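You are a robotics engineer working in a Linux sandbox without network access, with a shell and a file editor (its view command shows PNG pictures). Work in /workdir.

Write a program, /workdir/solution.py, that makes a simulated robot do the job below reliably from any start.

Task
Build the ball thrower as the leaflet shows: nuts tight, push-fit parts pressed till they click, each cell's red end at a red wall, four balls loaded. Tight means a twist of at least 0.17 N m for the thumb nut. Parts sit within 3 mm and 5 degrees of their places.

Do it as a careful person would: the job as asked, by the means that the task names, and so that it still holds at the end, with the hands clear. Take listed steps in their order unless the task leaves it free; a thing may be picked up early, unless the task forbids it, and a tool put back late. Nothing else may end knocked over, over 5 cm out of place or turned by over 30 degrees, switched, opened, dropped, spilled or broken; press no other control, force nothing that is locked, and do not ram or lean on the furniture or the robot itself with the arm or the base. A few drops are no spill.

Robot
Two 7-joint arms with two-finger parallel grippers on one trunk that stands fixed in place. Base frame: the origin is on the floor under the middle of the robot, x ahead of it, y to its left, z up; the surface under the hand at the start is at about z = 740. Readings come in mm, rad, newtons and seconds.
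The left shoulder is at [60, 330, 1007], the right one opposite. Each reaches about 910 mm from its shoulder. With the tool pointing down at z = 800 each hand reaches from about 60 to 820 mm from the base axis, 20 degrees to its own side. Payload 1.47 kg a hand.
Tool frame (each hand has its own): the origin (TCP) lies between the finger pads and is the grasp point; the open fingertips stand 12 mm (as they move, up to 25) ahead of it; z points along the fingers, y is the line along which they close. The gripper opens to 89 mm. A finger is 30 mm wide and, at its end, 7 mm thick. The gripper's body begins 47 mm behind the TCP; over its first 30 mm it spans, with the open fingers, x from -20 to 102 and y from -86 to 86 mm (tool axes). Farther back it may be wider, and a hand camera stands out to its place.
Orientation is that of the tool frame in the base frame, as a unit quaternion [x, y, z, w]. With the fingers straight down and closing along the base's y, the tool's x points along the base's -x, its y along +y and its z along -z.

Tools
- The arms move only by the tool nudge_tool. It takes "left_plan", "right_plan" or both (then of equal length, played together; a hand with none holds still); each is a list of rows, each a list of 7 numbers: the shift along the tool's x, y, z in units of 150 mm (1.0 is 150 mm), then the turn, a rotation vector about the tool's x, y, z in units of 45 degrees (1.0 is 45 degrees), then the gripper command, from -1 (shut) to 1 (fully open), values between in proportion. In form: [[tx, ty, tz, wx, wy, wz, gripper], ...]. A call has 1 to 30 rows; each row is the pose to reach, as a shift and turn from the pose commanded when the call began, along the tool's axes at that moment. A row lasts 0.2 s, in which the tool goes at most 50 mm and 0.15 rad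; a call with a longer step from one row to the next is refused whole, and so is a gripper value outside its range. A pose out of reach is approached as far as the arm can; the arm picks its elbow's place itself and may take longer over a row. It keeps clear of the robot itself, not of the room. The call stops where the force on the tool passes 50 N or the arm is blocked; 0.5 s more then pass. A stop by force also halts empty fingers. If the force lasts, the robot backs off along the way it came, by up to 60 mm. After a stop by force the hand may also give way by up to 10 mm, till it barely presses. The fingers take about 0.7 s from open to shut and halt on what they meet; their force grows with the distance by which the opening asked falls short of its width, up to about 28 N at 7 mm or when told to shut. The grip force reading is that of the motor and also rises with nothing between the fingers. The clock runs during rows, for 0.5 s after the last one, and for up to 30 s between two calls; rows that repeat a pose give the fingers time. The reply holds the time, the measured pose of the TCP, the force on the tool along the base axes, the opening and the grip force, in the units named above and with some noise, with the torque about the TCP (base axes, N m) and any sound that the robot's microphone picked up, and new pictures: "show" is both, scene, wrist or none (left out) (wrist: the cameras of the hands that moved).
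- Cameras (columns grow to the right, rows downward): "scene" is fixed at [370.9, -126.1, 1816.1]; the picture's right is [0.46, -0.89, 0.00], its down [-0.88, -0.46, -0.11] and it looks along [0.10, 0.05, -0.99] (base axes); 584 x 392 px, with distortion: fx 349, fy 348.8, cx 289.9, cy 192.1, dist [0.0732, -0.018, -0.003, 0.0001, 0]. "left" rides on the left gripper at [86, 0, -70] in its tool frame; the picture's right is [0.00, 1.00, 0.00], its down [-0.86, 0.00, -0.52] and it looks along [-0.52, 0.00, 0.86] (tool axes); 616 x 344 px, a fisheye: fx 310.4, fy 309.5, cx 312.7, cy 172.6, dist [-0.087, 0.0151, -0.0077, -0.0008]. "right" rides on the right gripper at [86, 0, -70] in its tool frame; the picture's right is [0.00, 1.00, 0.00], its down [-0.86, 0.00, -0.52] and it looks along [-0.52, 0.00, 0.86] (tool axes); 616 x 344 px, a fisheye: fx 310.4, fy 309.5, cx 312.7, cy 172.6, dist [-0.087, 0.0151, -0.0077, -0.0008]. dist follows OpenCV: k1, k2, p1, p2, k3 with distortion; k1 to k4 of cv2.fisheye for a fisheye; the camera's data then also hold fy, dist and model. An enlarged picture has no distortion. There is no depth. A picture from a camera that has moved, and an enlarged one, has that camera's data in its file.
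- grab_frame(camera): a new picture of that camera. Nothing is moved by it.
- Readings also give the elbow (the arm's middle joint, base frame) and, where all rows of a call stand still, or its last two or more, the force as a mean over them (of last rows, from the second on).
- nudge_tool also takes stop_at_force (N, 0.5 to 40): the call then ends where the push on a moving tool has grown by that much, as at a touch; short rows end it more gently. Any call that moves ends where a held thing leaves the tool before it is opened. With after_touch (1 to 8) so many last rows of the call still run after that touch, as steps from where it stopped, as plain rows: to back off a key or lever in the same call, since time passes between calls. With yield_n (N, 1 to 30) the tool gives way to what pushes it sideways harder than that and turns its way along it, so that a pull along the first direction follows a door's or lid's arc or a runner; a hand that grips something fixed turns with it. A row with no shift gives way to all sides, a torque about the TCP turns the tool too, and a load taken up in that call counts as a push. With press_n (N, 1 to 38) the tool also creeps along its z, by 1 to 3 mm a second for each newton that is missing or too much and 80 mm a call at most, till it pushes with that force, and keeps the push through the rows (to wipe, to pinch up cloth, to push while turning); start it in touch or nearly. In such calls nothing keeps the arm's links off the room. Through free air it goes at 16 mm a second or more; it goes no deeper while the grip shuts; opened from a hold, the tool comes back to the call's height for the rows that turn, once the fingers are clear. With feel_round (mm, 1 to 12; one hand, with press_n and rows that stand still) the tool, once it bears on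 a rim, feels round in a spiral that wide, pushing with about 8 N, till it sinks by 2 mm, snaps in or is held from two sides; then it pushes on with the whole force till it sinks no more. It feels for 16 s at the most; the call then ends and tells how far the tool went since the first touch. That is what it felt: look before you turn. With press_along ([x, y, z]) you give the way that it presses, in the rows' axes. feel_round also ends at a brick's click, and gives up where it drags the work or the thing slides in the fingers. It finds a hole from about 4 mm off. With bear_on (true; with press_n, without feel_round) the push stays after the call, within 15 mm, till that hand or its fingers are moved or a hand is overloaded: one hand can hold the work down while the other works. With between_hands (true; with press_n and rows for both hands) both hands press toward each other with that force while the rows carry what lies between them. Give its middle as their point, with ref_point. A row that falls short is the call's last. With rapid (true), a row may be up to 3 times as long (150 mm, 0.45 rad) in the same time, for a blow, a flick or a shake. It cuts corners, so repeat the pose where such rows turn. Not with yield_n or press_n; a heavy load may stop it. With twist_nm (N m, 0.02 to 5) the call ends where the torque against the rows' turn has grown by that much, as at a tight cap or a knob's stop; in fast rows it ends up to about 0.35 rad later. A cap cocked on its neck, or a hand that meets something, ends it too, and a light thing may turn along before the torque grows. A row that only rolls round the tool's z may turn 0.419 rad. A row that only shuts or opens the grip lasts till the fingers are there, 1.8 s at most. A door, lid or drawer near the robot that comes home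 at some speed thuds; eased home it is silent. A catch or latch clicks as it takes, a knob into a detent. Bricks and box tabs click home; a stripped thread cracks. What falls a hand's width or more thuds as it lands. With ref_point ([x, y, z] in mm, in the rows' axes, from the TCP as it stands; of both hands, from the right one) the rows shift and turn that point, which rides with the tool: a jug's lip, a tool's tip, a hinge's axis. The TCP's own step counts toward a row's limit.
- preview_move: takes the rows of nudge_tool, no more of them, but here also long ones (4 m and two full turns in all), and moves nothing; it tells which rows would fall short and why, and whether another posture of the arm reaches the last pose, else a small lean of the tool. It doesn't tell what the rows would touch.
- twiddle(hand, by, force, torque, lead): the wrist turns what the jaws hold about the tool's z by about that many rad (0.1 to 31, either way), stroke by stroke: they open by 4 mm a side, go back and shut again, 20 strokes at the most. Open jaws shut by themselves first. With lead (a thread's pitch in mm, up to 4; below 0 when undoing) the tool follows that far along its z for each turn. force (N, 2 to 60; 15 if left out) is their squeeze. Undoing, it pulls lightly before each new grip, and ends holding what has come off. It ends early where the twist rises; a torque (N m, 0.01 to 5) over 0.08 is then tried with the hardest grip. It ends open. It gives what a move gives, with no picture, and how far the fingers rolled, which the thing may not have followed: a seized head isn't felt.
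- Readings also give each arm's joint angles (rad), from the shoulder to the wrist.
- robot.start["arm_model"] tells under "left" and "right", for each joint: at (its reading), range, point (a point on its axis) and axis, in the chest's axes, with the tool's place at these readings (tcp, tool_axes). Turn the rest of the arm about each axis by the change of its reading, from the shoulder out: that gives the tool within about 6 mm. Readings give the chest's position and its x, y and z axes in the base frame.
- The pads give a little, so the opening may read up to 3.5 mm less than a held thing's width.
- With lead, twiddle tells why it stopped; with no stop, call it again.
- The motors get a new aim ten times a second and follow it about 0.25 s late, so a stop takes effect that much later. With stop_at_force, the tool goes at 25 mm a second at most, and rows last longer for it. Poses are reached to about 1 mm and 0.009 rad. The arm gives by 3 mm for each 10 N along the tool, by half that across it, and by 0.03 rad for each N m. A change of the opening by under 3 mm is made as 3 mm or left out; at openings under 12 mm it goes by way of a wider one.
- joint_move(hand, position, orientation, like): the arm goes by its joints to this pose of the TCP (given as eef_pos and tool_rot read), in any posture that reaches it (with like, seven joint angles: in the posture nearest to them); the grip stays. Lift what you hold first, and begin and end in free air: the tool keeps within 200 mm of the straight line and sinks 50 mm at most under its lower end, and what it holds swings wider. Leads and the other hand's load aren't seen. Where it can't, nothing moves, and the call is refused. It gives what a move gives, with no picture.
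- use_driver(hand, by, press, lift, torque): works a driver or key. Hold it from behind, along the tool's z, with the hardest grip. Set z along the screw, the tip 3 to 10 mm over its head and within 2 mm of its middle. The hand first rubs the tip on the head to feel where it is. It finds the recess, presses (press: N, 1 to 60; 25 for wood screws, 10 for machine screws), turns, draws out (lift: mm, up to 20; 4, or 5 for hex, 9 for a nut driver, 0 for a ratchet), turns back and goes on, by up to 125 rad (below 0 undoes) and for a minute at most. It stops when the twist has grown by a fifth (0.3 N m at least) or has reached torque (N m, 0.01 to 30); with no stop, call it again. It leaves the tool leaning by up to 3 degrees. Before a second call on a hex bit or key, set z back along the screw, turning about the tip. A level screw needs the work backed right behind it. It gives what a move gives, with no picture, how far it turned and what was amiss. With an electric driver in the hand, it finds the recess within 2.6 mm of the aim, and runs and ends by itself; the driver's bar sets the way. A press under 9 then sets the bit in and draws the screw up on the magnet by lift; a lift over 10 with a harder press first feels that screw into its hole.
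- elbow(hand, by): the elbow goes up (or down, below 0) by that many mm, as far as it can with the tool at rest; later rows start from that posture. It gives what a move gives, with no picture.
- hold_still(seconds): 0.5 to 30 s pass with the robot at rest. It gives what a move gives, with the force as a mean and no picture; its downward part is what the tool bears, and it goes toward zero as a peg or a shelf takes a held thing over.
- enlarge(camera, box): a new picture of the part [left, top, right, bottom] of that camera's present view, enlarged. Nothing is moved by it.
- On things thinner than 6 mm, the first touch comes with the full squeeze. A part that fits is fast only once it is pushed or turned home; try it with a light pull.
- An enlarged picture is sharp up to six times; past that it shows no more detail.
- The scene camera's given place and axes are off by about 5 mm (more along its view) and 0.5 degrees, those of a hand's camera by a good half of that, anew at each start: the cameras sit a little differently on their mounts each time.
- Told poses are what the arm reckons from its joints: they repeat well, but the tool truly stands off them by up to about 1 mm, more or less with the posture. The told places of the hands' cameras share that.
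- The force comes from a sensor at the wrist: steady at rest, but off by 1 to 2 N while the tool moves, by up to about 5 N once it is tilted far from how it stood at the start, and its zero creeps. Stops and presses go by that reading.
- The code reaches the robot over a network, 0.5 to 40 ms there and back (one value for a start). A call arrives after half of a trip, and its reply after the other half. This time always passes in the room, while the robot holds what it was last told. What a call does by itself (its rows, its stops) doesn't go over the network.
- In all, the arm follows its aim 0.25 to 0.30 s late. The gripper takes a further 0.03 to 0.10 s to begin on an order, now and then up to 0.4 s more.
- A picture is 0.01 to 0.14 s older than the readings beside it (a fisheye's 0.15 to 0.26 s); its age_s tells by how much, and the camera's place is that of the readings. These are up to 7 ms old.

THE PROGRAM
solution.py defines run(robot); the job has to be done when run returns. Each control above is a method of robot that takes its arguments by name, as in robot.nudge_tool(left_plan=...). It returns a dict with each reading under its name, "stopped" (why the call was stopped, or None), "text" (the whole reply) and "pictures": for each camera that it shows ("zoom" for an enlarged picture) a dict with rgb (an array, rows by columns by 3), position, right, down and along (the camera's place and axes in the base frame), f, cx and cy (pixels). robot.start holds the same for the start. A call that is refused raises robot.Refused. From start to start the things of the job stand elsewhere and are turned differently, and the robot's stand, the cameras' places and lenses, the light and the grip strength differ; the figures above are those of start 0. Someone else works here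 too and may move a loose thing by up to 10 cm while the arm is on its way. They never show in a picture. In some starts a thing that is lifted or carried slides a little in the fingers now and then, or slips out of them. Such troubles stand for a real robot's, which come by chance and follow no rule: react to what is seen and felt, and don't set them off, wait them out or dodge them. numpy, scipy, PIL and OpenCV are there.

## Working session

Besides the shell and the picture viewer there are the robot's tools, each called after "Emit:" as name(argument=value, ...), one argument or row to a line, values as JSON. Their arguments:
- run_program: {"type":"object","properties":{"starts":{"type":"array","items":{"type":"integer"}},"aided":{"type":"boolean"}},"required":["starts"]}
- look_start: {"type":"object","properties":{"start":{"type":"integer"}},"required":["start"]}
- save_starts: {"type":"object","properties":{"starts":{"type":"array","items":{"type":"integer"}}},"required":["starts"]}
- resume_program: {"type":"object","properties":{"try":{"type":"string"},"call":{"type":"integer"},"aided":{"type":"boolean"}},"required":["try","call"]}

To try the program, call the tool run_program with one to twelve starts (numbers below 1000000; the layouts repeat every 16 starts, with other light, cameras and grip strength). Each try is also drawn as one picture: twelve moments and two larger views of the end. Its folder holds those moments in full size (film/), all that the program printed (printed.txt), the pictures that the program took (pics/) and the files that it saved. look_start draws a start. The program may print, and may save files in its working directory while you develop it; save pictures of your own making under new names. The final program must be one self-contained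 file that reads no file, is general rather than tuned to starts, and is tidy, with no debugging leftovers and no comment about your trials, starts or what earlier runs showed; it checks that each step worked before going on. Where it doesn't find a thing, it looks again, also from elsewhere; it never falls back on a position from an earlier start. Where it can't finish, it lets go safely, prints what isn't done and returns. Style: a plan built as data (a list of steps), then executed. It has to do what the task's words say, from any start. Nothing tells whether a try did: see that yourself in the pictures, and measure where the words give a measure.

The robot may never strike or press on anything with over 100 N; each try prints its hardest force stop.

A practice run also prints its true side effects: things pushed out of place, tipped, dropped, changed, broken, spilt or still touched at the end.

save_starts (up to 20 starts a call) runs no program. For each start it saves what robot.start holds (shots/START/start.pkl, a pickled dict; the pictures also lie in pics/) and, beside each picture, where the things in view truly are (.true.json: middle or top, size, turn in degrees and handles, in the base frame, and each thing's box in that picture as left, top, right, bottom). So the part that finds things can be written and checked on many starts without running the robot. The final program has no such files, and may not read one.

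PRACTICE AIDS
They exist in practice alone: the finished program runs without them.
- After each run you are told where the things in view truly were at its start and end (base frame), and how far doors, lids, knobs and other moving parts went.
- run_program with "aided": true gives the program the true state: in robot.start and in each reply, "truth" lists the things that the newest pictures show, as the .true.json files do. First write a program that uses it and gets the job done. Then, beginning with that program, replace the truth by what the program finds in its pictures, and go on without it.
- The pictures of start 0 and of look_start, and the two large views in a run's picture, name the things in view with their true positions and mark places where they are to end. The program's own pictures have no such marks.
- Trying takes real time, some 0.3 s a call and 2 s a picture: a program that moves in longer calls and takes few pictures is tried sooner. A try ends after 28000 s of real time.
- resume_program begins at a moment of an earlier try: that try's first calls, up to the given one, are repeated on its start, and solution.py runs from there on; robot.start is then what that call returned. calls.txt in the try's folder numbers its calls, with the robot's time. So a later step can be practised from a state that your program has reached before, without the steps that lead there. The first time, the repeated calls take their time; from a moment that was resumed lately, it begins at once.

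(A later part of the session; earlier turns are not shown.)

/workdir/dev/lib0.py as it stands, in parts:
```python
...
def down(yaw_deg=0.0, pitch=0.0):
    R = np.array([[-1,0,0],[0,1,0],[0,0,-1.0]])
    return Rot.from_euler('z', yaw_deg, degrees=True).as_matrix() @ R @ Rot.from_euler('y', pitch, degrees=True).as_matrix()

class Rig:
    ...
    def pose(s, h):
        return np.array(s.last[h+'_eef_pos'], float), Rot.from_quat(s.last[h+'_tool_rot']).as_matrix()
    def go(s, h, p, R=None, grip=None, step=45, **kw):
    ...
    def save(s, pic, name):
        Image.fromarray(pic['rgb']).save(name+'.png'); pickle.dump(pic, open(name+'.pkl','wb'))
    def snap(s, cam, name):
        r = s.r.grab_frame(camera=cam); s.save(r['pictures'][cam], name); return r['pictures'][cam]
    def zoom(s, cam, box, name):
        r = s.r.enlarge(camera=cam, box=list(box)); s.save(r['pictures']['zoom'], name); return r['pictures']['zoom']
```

Emit:
run_program(
  starts=[0],
)

```text
start 0: the program ran to its end; ended at 7 s after 23 calls; force stops 0; side effects: none; picture: runs/003_start0/film.png
truly, at the start (base frame, mm): thrower base middle [514.0, -47.0, 781.0], turned -88.0 degrees; clamp plate middle [554.0, -216.0, 760.0], turned 2.0 degrees; motor middle [514.0, 123.0, 781.0], turned -88.0 degrees; spacer middle [449.0, 121.0, 764.0], turned -88.0 degrees; motor middle [512.0, 183.0, 781.0], turned -88.0 degrees; spacer middle [447.0, 176.0, 764.0], turned -88.0 degrees; practice ball middle [589.0, 276.0, 768.0], turned -88.0 degrees; practice ball middle [591.0, 206.0, 768.0], turned -88.0 degrees; practice ball middle [659.0, 278.0, 768.0], turned -88.0 degrees; practice ball middle [661.0, 208.0, 768.0], turned -88.0 degrees; thumb nut middle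 [450.0, 242.0, 755.0], turned -88.0 degrees; flywheel middle [676.0, -287.0, 759.0], turned -88.0 degrees; lithium cell middle [469.0, -378.0, 757.0], turned -88.0 degrees; thumb nut middle [449.0, 302.0, 755.0], turned -88.0 degrees; flywheel middle [679.0, -377.0, 759.0], turned -88.0 degrees; lithium cell middle [524.0, -377.0, 757.0], turned -88.0 degrees
truly, at the end (base frame, mm): thrower base middle [514.0, -47.0, 781.0], turned -88.0 degrees; clamp plate middle [554.0, -216.0, 760.0], turned 2.0 degrees; motor middle [514.0, 123.0, 781.0], turned -88.0 degrees; spacer middle [449.0, 121.0, 764.0], turned -88.0 degrees; motor middle [512.0, 183.0, 781.0], turned -88.0 degrees; spacer middle [447.0, 176.0, 764.0], turned -88.0 degrees; practice ball middle [589.0, 276.0, 768.0], turned -88.0 degrees; practice ball middle [591.0, 206.0, 768.0], turned -88.0 degrees; practice ball middle [659.0, 278.0, 768.0], turned -88.0 degrees; practice ball middle [661.0, 208.0, 768.0], turned -88.0 degrees; thumb nut middle [450.0, 242.0, 755.0], turned -88.0 degrees; flywheel middle [676.0, -287.0, 759.0], turned -88.0 degrees; lithium cell middle [469.0, -378.0, 757.0], turned -88.0 degrees; thumb nut middle [449.0, 302.0, 755.0], turned -88.0 degrees; flywheel middle [679.0, -377.0, 759.0], turned -88.0 degrees; lithium cell middle [524.0, -377.0, 757.0], turned -88.0 degrees
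time_s: 2.8
left_eef_pos: [365.2, 141.0, 1083.6]
left_tool_rot: [0.0, 1.0, 0.001, 0.0]
left_wrist_force: [0.0, 0.1, -0.3]
left_moment: [-0.02, 0.0, -0.01]
left_grip_width: 88.8
left_grasp_force: 0.0
left_joint angles: [1.072, -0.445, -0.401, 2.096, -0.171, 1.463, -2.417]
left_elbow: [38.0, 412.1, 1292.0]
right_eef_pos: [659.4, -48.1, 1019.6]
right_tool_rot: [-0.001, 0.966, 0.0, 0.259]
right_wrist_force: [0.0, 0.2, -0.2]
right_moment: [-0.03, -0.02, -0.03]
right_grip_width: 88.8
right_grasp_force: 0.1
right_joint angles: [1.258, 0.457, -0.909, 1.674, 0.185, 0.7, -2.766]
right_elbow: [148.0, -191.9, 1256.2]
right joints allow a turn about the tool's z of: [6.283, -0.349]
chest position: [0.1, 0.2, 1007.0]
chest axes: [[1.0, 0.0, -0.0001], [0.0, 1.0, 0.0], [0.0001, 0.0, 1.0]]
```

```bash
cd /workdir; cat > dev/leaf.py <<'EOF'
import pickle, numpy as np, cv2, glob
from PIL import Image
d='runs/003_start0/'
a=pickle.load(open(d+'a0.pkl','rb'))
# mosaic all enlargements onto one virtual pinhole view, upright
al=a['along']+0.25*a['down']+0.2*a['right']; al/=np.linalg.norm(al)
al=np.array([0.93,0.03,-0.37]); 
rt=np.cross(al,[0,0,1]); rt/=np.linalg.norm(rt); dn=np.cross(al,rt)
W,H,f=3000,2600,1400
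al=np.array([0.85,0.15,-0.55]);al/=np.linalg.norm(al);rt=np.cross(al,[0,0,1]); rt/=np.linalg.norm(rt); dn=np.cross(al,rt)
u,v=np.meshgrid(np.arange(W)-W/2,np.arange(H)-H/2)
ray=(u[...,None]*rt+v[...,None]*dn+f*al).astype(np.float32)
out=np.zeros((H,W,3),np.uint8); best=np.full((H,W),1e9)
for fn in sorted(glob.glob(d+'z*.pkl')):
    p=pickle.load(open(fn,'rb'))
    z=ray@p['along']; x=ray@p['right']/z*p['f']+p['cx']; y=ray@p['down']/z*p['f']+p['cy']
    h,w=p['rgb'].shape[:2]
    dd=np.maximum(abs(x-w/2)/w,abs(y-h/2)/h); m=(z>0)&(dd<0.5)&(dd<best)
    im=cv2.remap(p['rgb'],x.astype(np.float32),y.astype(np.float32),cv2.INTER_CUBIC)
    out[m]=im[m]; best[m]=dd[m]
Image.fromarray(out).save('/tmp/leaf.png')
Image.fromarray(out).resize((1200,1040)).save('/tmp/leafs.png')
EOF
python3 dev/leaf.py
```

```text
(no output)
```

View /tmp/leafs.png

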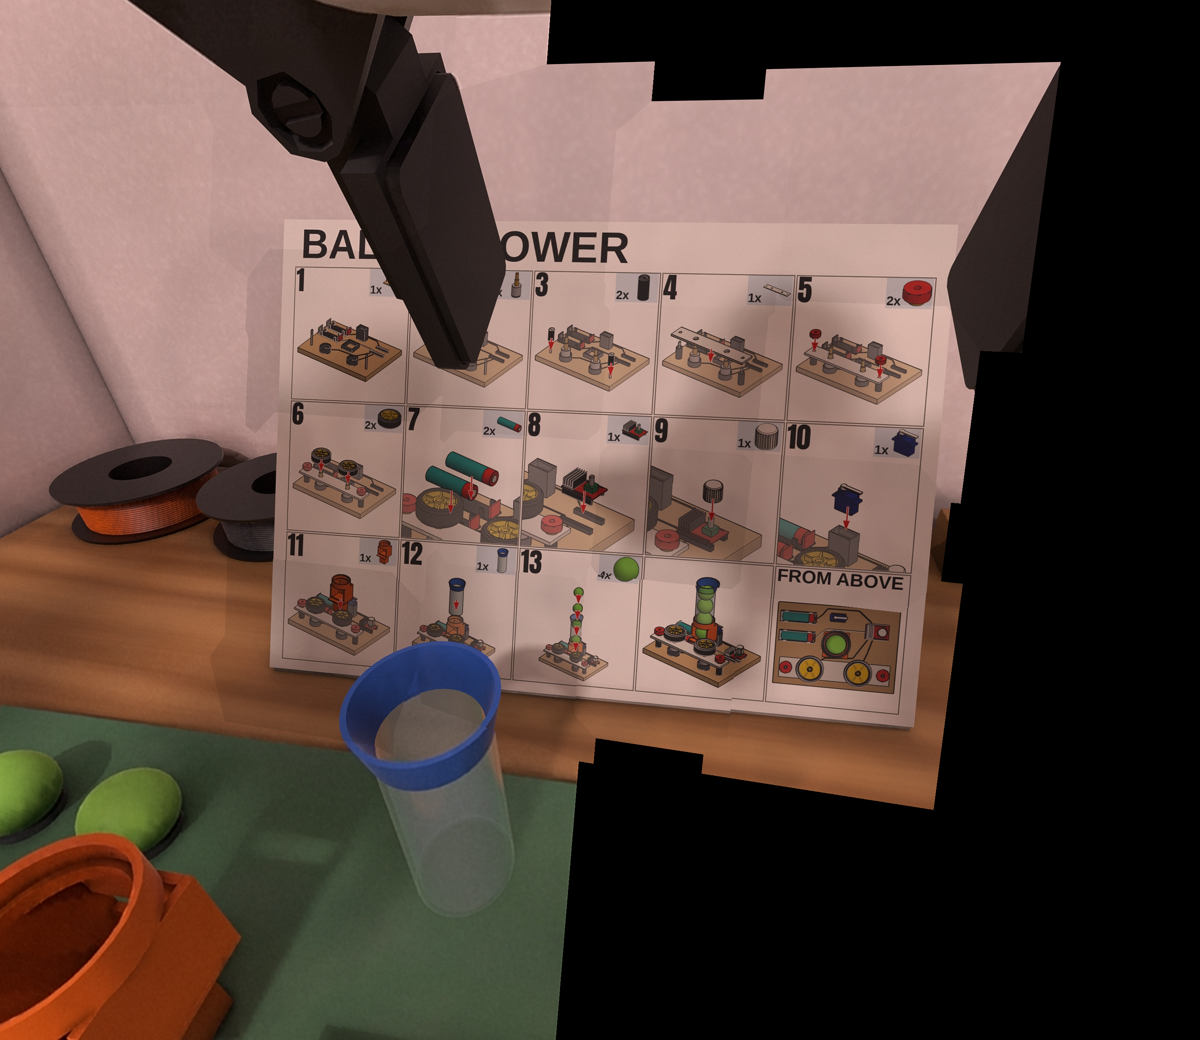

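```bash
cd /workdir; cat dev/lib0.py > solution.py; cat >> solution.py <<'EOF'

def run(robot):
    g = Rig(robot)
    g.go('right', [600, -70, 1040], down(0, -25))
    k=0
    for y in (60, -40,-140):
        g.go('right', [770, y, 1030], down(0, -22))
        g.go('right', [770, y, 1030], down(0, -22))
        p = g.snap('right', f'a{y}')
        for top in (20,100,180,250):
            for left in (210, 300):
                g.zoom('right', [left, top, left+105, min(344,top+94)], f'z{k:02d}'); k+=1
    print(g.last['text'])
EOF
```

```text
(no output)
```

Emit:
run_program(
  starts=[0],
  aided=true,
)

```text
start 0: the program ran to its end; ended at 15 s after 34 calls; force stops 0; side effects: none; picture: runs/004_start0/film.png
truly, at the start (base frame, mm): thrower base middle [514.0, -47.0, 781.0], turned -88.0 degrees; clamp plate middle [554.0, -216.0, 760.0], turned 2.0 degrees; motor middle [514.0, 123.0, 781.0], turned -88.0 degrees; spacer middle [449.0, 121.0, 764.0], turned -88.0 degrees; motor middle [512.0, 183.0, 781.0], turned -88.0 degrees; spacer middle [447.0, 176.0, 764.0], turned -88.0 degrees; practice ball middle [589.0, 276.0, 768.0], turned -88.0 degrees; practice ball middle [591.0, 206.0, 768.0], turned -88.0 degrees; practice ball middle [659.0, 278.0, 768.0], turned -88.0 degrees; practice ball middle [661.0, 208.0, 768.0], turned -88.0 degrees; thumb nut middle [450.0, 242.0, 755.0], turned -88.0 degrees; flywheel middle [676.0, -287.0, 759.0], turned -88.0 degrees; lithium cell middle [469.0, -378.0, 757.0], turned -88.0 degrees; thumb nut middle [449.0, 302.0, 755.0], turned -88.0 degrees; flywheel middle [679.0, -377.0, 759.0], turned -88.0 degrees; lithium cell middle [524.0, -377.0, 757.0], turned -88.0 degrees
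truly, at the end (base frame, mm): thrower base middle [514.0, -47.0, 781.0], turned -88.0 degrees; clamp plate middle [554.0, -216.0, 760.0], turned 2.0 degrees; motor middle [514.0, 123.0, 781.0], turned -88.0 degrees; spacer middle [449.0, 121.0, 764.0], turned -88.0 degrees; motor middle [512.0, 183.0, 781.0], turned -88.0 degrees; spacer middle [447.0, 176.0, 764.0], turned -88.0 degrees; practice ball middle [589.0, 276.0, 768.0], turned -88.0 degrees; practice ball middle [591.0, 206.0, 768.0], turned -88.0 degrees; practice ball middle [659.0, 278.0, 768.0], turned -88.0 degrees; practice ball middle [661.0, 208.0, 768.0], turned -88.0 degrees; thumb nut middle [450.0, 242.0, 755.0], turned -88.0 degrees; flywheel middle [676.0, -287.0, 759.0], turned -88.0 degrees; lithium cell middle [469.0, -378.0, 757.0], turned -88.0 degrees; thumb nut middle [449.0, 302.0, 755.0], turned -88.0 degrees; flywheel middle [679.0, -377.0, 759.0], turned -88.0 degrees; lithium cell middle [524.0, -377.0, 757.0], turned -88.0 degrees
time_s: 13.4
left_eef_pos: [365.1, 141.2, 1083.6]
left_tool_rot: [0.0, 1.0, 0.001, 0.0]
left_wrist_force: [0.0, 0.4, -0.1]
left_moment: [-0.07, 0.01, 0.01]
left_grip_width: 88.8
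left_grasp_force: 0.0
left_joint angles: [1.07, -0.445, -0.401, 2.096, -0.171, 1.463, -2.417]
left_elbow: [38.1, 412.0, 1292.2]
right_eef_pos: [770.1, -139.7, 1030.2]
right_tool_rot: [-0.001, 0.982, -0.002, 0.189]
right_wrist_force: [-0.3, -0.3, 0.0]
right_moment: [0.02, -0.04, 0.01]
right_grip_width: 88.8
right_grasp_force: 0.1
right_joint angles: [0.576, 0.742, -0.522, 1.004, 0.284, 1.098, -2.985]
right_elbow: [268.0, -225.9, 1191.9]
right joints allow a turn about the tool's z of: [6.283, -0.175]
chest position: [-0.0, 0.2, 1007.0]
chest axes: [[1.0, 0.0, 0.0], [0.0, 1.0, 0.0], [0.0, 0.0, 1.0]]
```

```bash
cd /workdir; cat > dev/leaf.py <<'EOF'
import pickle, numpy as np, cv2, glob
from PIL import Image
d='runs/004_start0/'
fs=sorted(glob.glob(d+'z*.pkl'))
for g in range(3):
    W,H,f=1200,2000,1900
    ps=[pickle.load(open(fn,'rb')) for fn in fs[g*8:g*8+8]]
    al=sum(p['along'] for p in ps);al/=np.linalg.norm(al);rt=np.cross(al,[0,0,1]); rt/=np.linalg.norm(rt); dn=np.cross(al,rt)
    u,v=np.meshgrid(np.arange(W)-W/2,np.arange(H)-H/2)
    ray=(u[...,None]*rt+v[...,None]*dn+f*al).astype(np.float32)
    out=np.zeros((H,W,3),np.uint8); best=np.full((H,W),1e9)
    for p in ps:
        z=ray@p['along']; x=ray@p['right']/z*p['f']+p['cx']; y=ray@p['down']/z*p['f']+p['cy']
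        h,w=p['rgb'].shape[:2]
        dd=np.maximum(abs(x-w/2)/w,abs(y-h/2)/h); m=(z>0)&(dd<0.5)&(dd<best)
        im=cv2.remap(p['rgb'],x.astype(np.float32),y.astype(np.float32),cv2.INTER_CUBIC)
        out[m]=im[m]; best[m]=dd[m]
    Image.fromarray(np.clip(out*1.4,0,255).astype(np.uint8)).save(f'/tmp/leaf{g}.png')
EOF
python3 dev/leaf.py
```

```text
(no output)
```

View /tmp/leaf0.png

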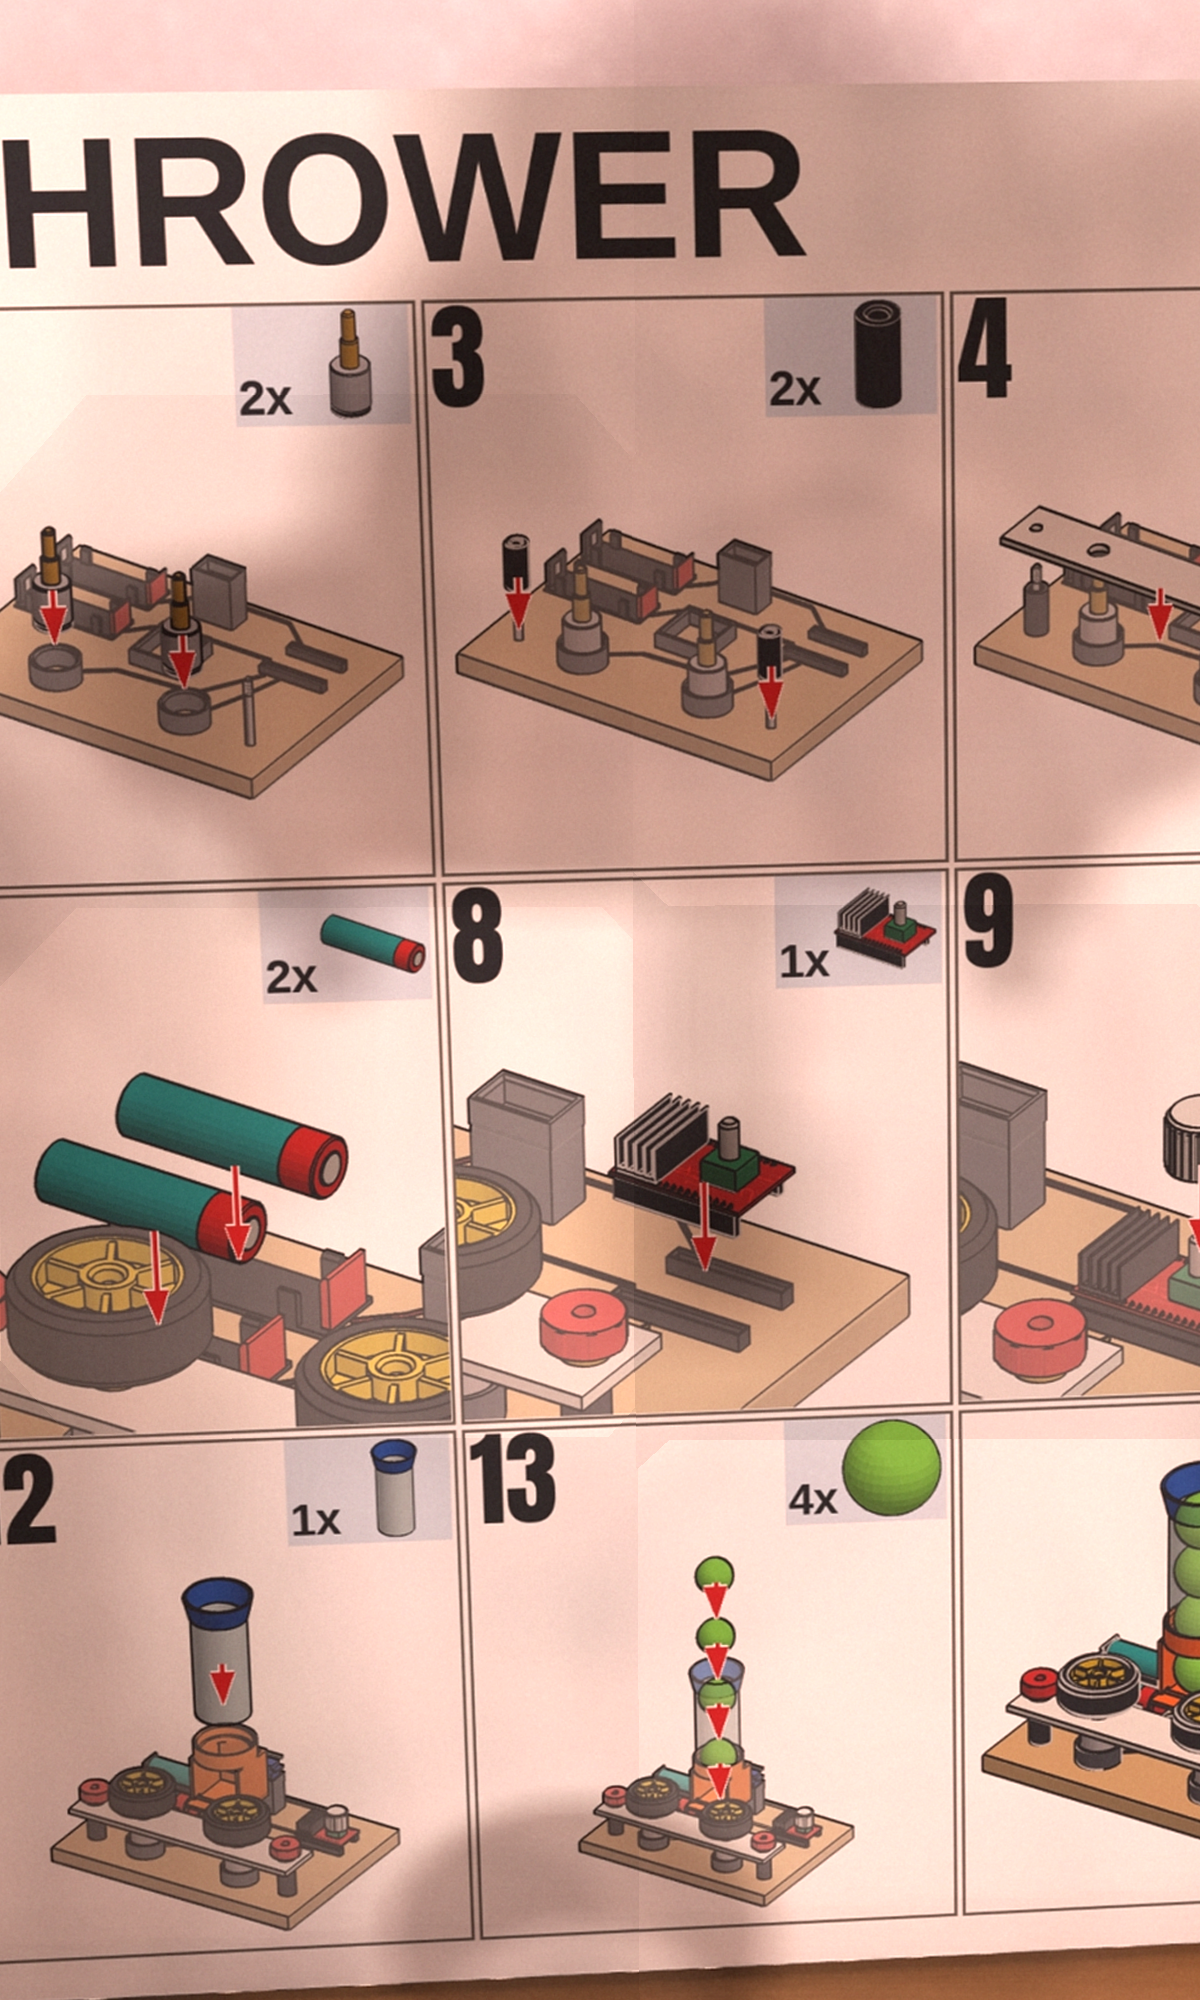

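View /tmp/leaf2.png

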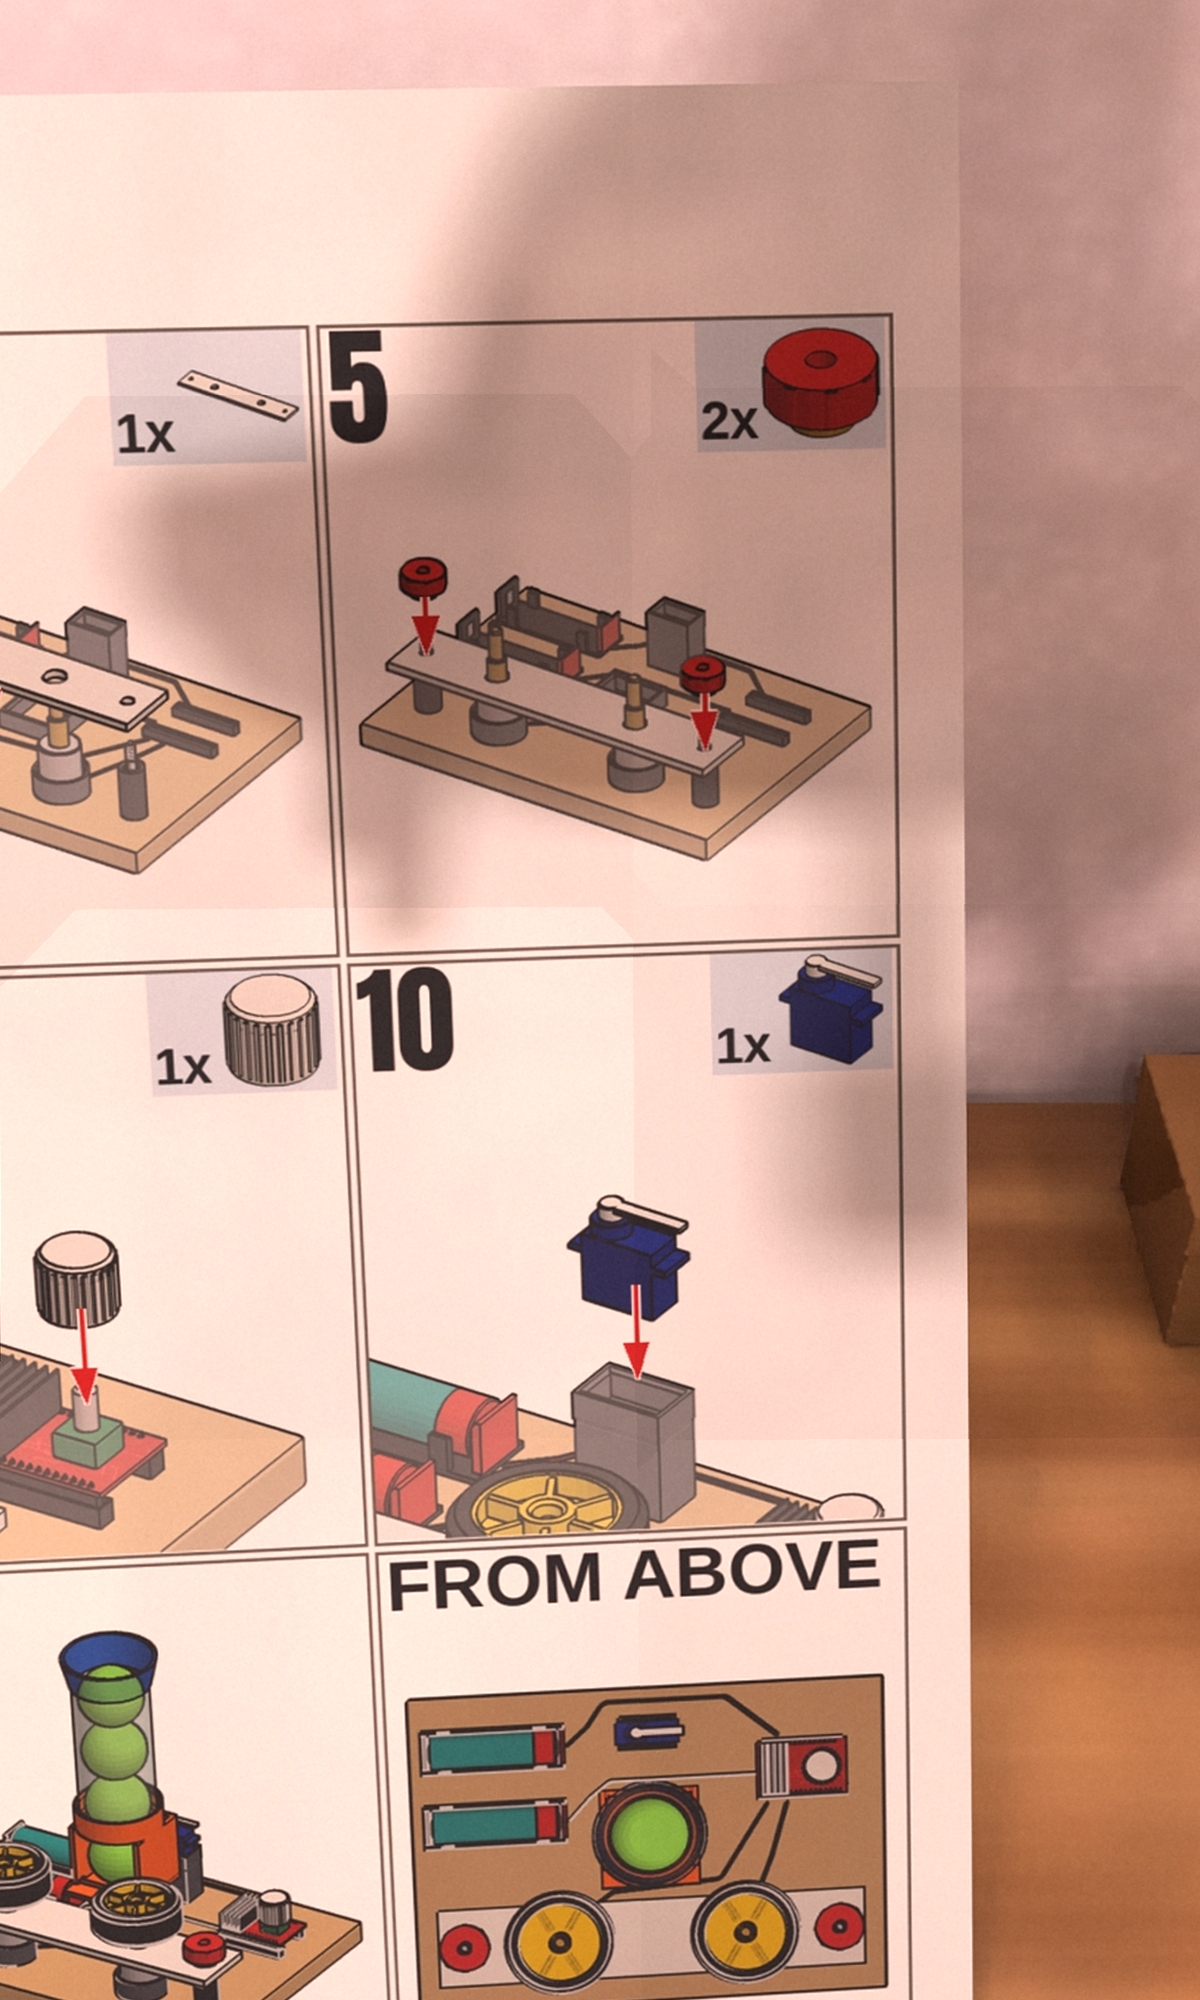

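```bash
cd /workdir; cat >> dev/lib0.py <<'EOF'

CAM = np.array([86.,0,-70]); ALONG = np.array([-0.5169,0,0.8561])
def project(pic, P):
    d = np.atleast_2d(P)-pic['position']
    x,y,z = d@pic['right'], d@pic['down'], d@pic['along']
    if pic.get('model')=='fisheye':
        r=np.hypot(x,y)+1e-12; t=np.arctan2(r,z); k=pic['dist']
        td=t*(1+k[0]*t**2+k[1]*t**4+k[2]*t**6+k[3]*t**8)
        return np.stack([pic['f']*td*x/r+pic['cx'], pic['fy']*td*y/r+pic['cy']],-1)
    return np.stack([pic['f']*x/z+pic['cx'], pic['f']*y/z+pic['cy']],-1)
def viewpose(P, yaw, pitch, dist):
    R = down(yaw, pitch)
    return np.array(P)-R@(CAM+ALONG*dist), R
def shoot(g, h, P, name, pts, half=60):
    full = g.snap(h, name+'_full')
    pickle.dump({k:v for k,v in g.last.items() if k!='pictures'}, open(name+'_state.pk','wb'))
    for i,q in enumerate(pts):
        u,v = project(full, q)[0]
        u=int(np.clip(u,half,616-half)); v=int(np.clip(v,half,344-half))
        g.zoom(h,[u-half,v-half,u+half,v+half], f'{name}_z{i}')
def goyaw(g,h,p,yaw,pitch):
    # turn in pieces so that the way round is fixed
    y0=g.__dict__.setdefault('yaw',{}).get(h,0); p0,_=g.pose(h)
    n=int(max(1,np.ceil(abs(yaw-y0)/100)))
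    for k in range(1,n+1): g.go(h,p0+(p-p0)*k/n,down(y0+(yaw-y0)*k/n,pitch))
    g.go(h,p,down(yaw,pitch)); g.yaw[h]=yaw
    print(h,np.round(p),yaw,pitch,g.last[h+'_eef_pos'],g.last[h+'_elbow'],g.last[h+'_joint angles'])
EOF
cat dev/lib0.py > solution.py; cat >> solution.py <<'EOF'

def run(robot):
    g = Rig(robot)
    B=np.array([514,-47,765.])
    pts=[B+[dx,dy,5] for dx in (-48,42) for dy in (-80,0,80)]
    k=0
    for yaw,pitch,dist in [(0,30,270),(0,0,280),(0,-15,330),(-90,30,300),(-90,0,300),(-180,0,280),(-270,0,300)]:
        p,R=viewpose(B,yaw,pitch,dist)
        goyaw(g,'right',p,yaw,pitch)
        shoot(g,'right',B,f'b{k}',pts,half=64); k+=1
EOF
```

```text
(no output)
```

Emit:
run_program(
  starts=[0],
  aided=true,
)

```text
start 0: the program ran to its end; ended at 30 s after 63 calls; force stops 0; side effects: none; picture: runs/005_start0/film.png
truly, at the start (base frame, mm): thrower base middle [514.0, -47.0, 781.0], turned -88.0 degrees; clamp plate middle [554.0, -216.0, 760.0], turned 2.0 degrees; motor middle [514.0, 123.0, 781.0], turned -88.0 degrees; spacer middle [449.0, 121.0, 764.0], turned -88.0 degrees; motor middle [512.0, 183.0, 781.0], turned -88.0 degrees; spacer middle [447.0, 176.0, 764.0], turned -88.0 degrees; practice ball middle [589.0, 276.0, 768.0], turned -88.0 degrees; practice ball middle [591.0, 206.0, 768.0], turned -88.0 degrees; practice ball middle [659.0, 278.0, 768.0], turned -88.0 degrees; practice ball middle [661.0, 208.0, 768.0], turned -88.0 degrees; thumb nut middle [450.0, 242.0, 755.0], turned -88.0 degrees; flywheel middle [676.0, -287.0, 759.0], turned -88.0 degrees; lithium cell middle [469.0, -378.0, 757.0], turned -88.0 degrees; thumb nut middle [449.0, 302.0, 755.0], turned -88.0 degrees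; flywheel middle [679.0, -377.0, 759.0], turned -88.0 degrees; lithium cell middle [524.0, -377.0, 757.0], turned -88.0 degrees
truly, at the end (base frame, mm): thrower base middle [514.0, -47.0, 781.0], turned -88.0 degrees; clamp plate middle [554.0, -216.0, 760.0], turned 2.0 degrees; motor middle [514.0, 123.0, 781.0], turned -88.0 degrees; spacer middle [449.0, 121.0, 764.0], turned -88.0 degrees; motor middle [512.0, 183.0, 781.0], turned -88.0 degrees; spacer middle [447.0, 176.0, 764.0], turned -88.0 degrees; practice ball middle [589.0, 276.0, 768.0], turned -88.0 degrees; practice ball middle [591.0, 206.0, 768.0], turned -88.0 degrees; practice ball middle [659.0, 278.0, 768.0], turned -88.0 degrees; practice ball middle [661.0, 208.0, 768.0], turned -88.0 degrees; thumb nut middle [450.0, 242.0, 755.0], turned -88.0 degrees; flywheel middle [676.0, -287.0, 759.0], turned -88.0 degrees; lithium cell middle [469.0, -378.0, 757.0], turned -88.0 degrees; thumb nut middle [449.0, 302.0, 755.0], turned -88.0 degrees; flywheel middle [679.0, -377.0, 759.0], turned -88.0 degrees; lithium cell middle [524.0, -377.0, 757.0], turned -88.0 degrees
right [548. -47. 931.] 0 30 [548.4, -47.6, 931.1] [278.0, -177.9, 1142.2] [0.745, 0.967, -0.761, 0.845, 0.721, 2.014, -2.92]
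right [455. -47. 935.] 0 0 [455.3, -46.7, 935.0] [92.8, -237.9, 1287.8] [1.758, 0.227, -1.203, 2.025, 0.248, 1.049, -2.7]
right [377. -47. 948.] 0 -15 [377.2, -46.8, 947.7] [114.1, -401.0, 1291.1] [1.756, -0.387, -0.881, 2.382, -0.634, 0.942, -1.887]
right [514. -81. 961.] -90 30 [513.8, -80.5, 960.7] [150.0, -375.9, 1287.1] [2.133, -0.272, -1.726, 2.114, 0.311, 0.806, -1.396]
right [514.  22. 952.] -90 0 [512.8, 23.7, 952.8] [248.9, -307.1, 1235.8] [3.023, -0.585, -2.115, 1.58, -0.517, 1.278, -0.588]
right [573. -47. 935.] -180 0 [573.4, -46.9, 935.1] [264.1, -336.8, 1224.0] [2.887, -0.648, -2.122, 1.557, -0.569, 1.26, 0.852]
right [ 514. -116.  952.] -270 0 [513.7, -116.0, 952.2] [158.1, -332.1, 1288.3] [2.669, -0.204, -2.166, 1.937, -0.188, 1.096, 2.15]
```

```bash
cd /workdir; cat > dev/viz.py <<'EOF'
import pickle, numpy as np, cv2, glob
from PIL import Image
def load(pat): return [pickle.load(open(f,'rb')) for f in sorted(glob.glob(pat))]
def sample(ps, rayfun):
    out=None
    for p in ps:
        ray=rayfun(p)
        if out is None: out=np.zeros(ray.shape[:2]+(3,),np.uint8); best=np.full(ray.shape[:2],1e9)
        z=ray@p['along']; x=ray@p['right']/z*p['f']+p['cx']; y=ray@p['down']/z*p['f']+p['cy']
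        h,w=p['rgb'].shape[:2]
        dd=np.maximum(abs(x-w/2)/w,abs(y-h/2)/h); m=(z>0)&(dd<0.5)&(dd<best)
        im=cv2.remap(p['rgb'],x.astype(np.float32),y.astype(np.float32),cv2.INTER_CUBIC)
        out[m]=im[m]; best[m]=dd[m]
    return out
def mosaic(ps,W=1400,H=1000,f=1500):
    al=sum(p['along'] for p in ps);al/=np.linalg.norm(al)
    rt=-sum(p['right'] for p in ps); rt-=al*(rt@al); rt/=np.linalg.norm(rt); dn=np.cross(al,rt)
    u,v=np.meshgrid(np.arange(W)-W/2,np.arange(H)-H/2)
    ray=(u[...,None]*rt+v[...,None]*dn+f*al).astype(np.float32)
    return sample(ps,lambda p:ray), dict(position=ps[0]['position'],right=rt,down=dn,along=al,f=f,cx=W/2,cy=H/2)
def gam(im,g=0.65): return (255*(im/255.)**g).astype(np.uint8)
def save(im,fn): Image.fromarray(im).save(fn)
EOF
python3 -c "
import sys; sys.path.insert(0,'dev')
from viz import *
for k in range(7):
    im,_=mosaic(load(f'runs/005_start0/b{k}_z*.pkl'),1500,1050,1500); save(gam(im),f'/tmp/b{k}.png')
"
```

```text
(no output)
```

View /tmp/b0.png

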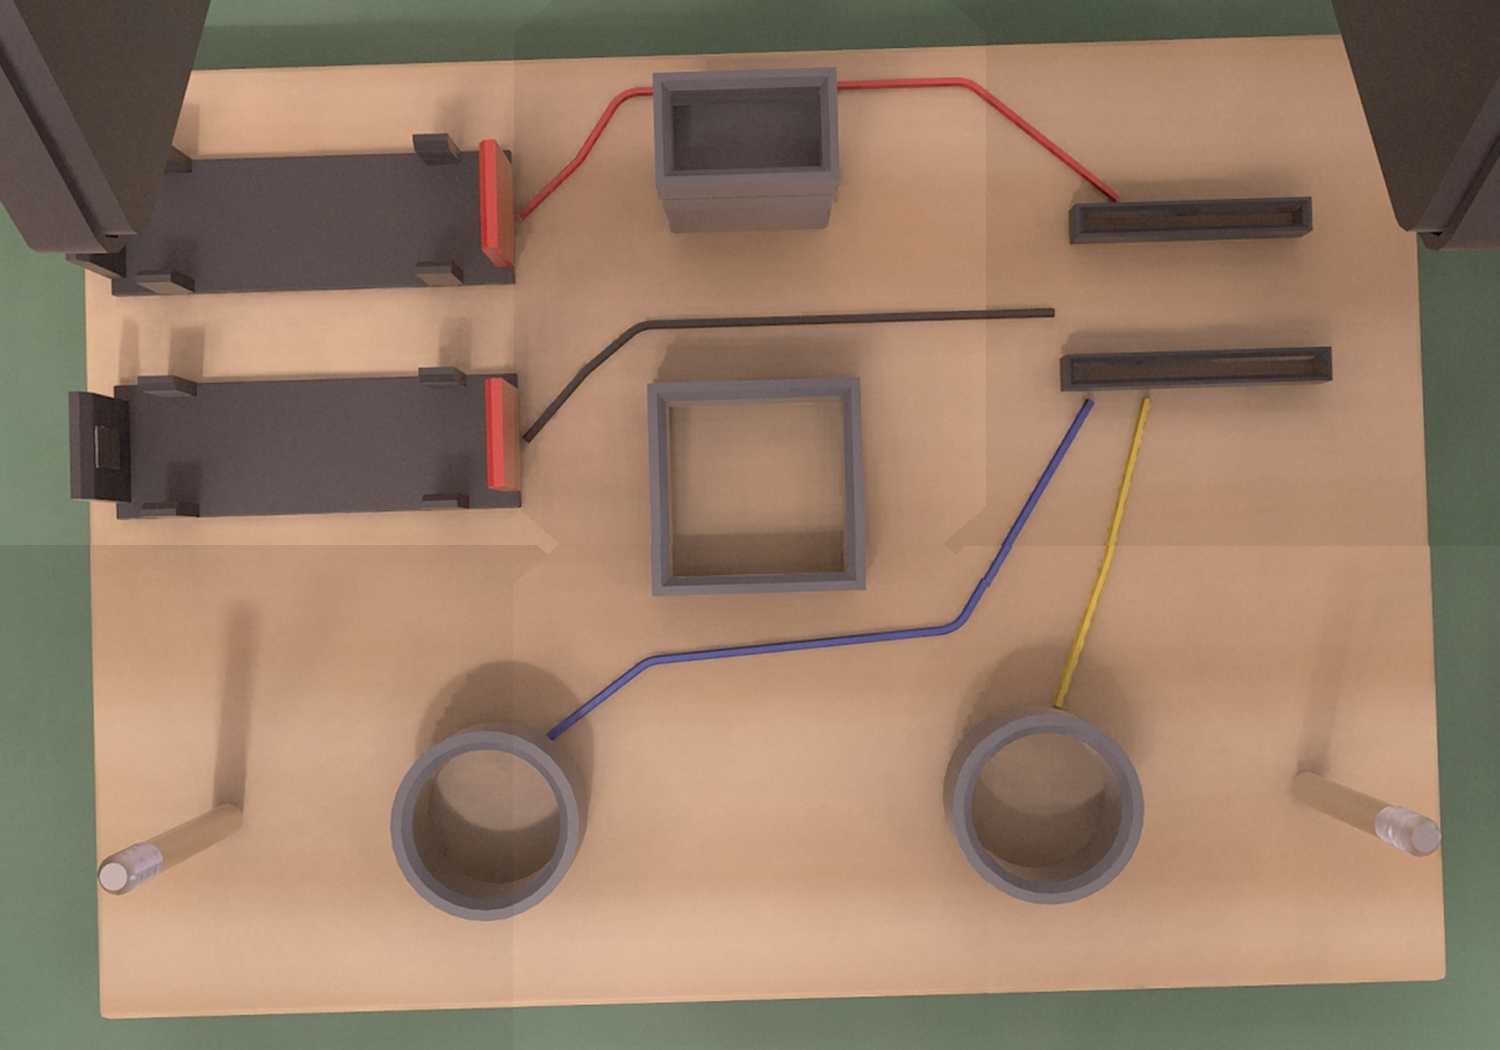

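View /tmp/b2.png

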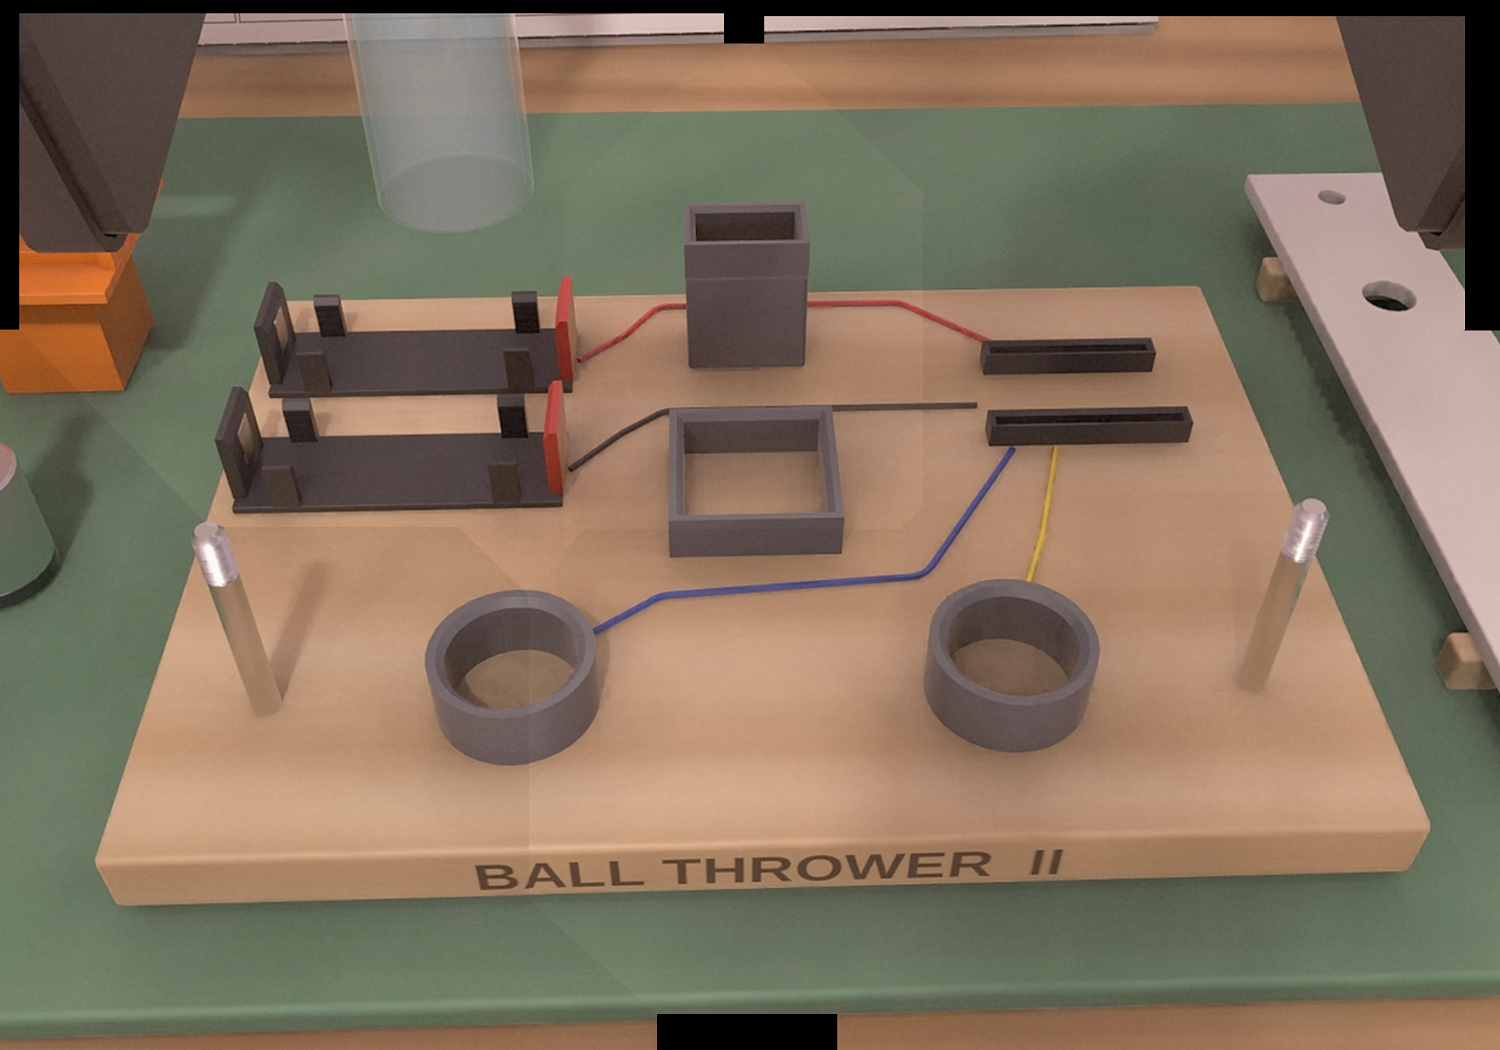

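```bash
cd /workdir; cat > dev/ortho.py <<'EOF'
import pickle, numpy as np, cv2, json, sys
from PIL import Image
def proj(p,P):
    d=P-p['position']; x,y,z=d@p['right'],d@p['down'],d@p['along']
    k=p['dist']
    if p['model']=='fisheye':
        r=np.hypot(x,y)+1e-12; t=np.arctan2(r,z); td=t*(1+k[0]*t**2+k[1]*t**4+k[2]*t**6+k[3]*t**8)
        return np.where(t<1.2,p['f']*td*x/r+p['cx'],-1), p['fy']*td*y/r+p['cy']
    x=x/z;y=y/z;r2=x*x+y*y; s=1+k[0]*r2+k[1]*r2*r2
    return np.where((z>0)&(r2<1.5),p['f']*(x*s+2*k[2]*x*y+k[3]*(r2+2*x*x))+p['cx'],-1), p['fy']*(y*s+k[2]*(r2+2*y*y)+2*k[3]*x*y)+p['cy']
ims=[]
for i in (0,4,6,12,3,5):
    d=pickle.load(open(f'shots/{i}/start.pkl','rb'))
    Y,X=np.meshgrid(np.arange(900,-700,-3.),np.arange(1300,-100,-3.))
    P=np.stack([X,Y,np.full_like(X,745)],-1)
    p=d['pictures']['scene']; u,v=proj(p,P)
    im=cv2.remap(p['rgb'],u.astype(np.float32),v.astype(np.float32),cv2.INTER_LINEAR)
    for y in range(-600,900,100): cv2.line(im,((900-y)//3,0),((900-y)//3,466),(255,255,0) if y in(0,500) else (90,90,90),1)
    for x in range(0,1300,100): cv2.line(im,(0,(1300-x)//3),(533,(1300-x)//3),(255,255,0) if x in (0,500,1000) else (90,90,90),1)
    cv2.putText(im,str(i),(5,25),0,1,(255,255,255),2)
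    ims.append(im)
Image.fromarray(np.vstack([np.hstack(ims[:3]),np.hstack(ims[3:])])).save('/tmp/o.png')
EOF
python3 dev/ortho.py
```

```text
(no output)
```

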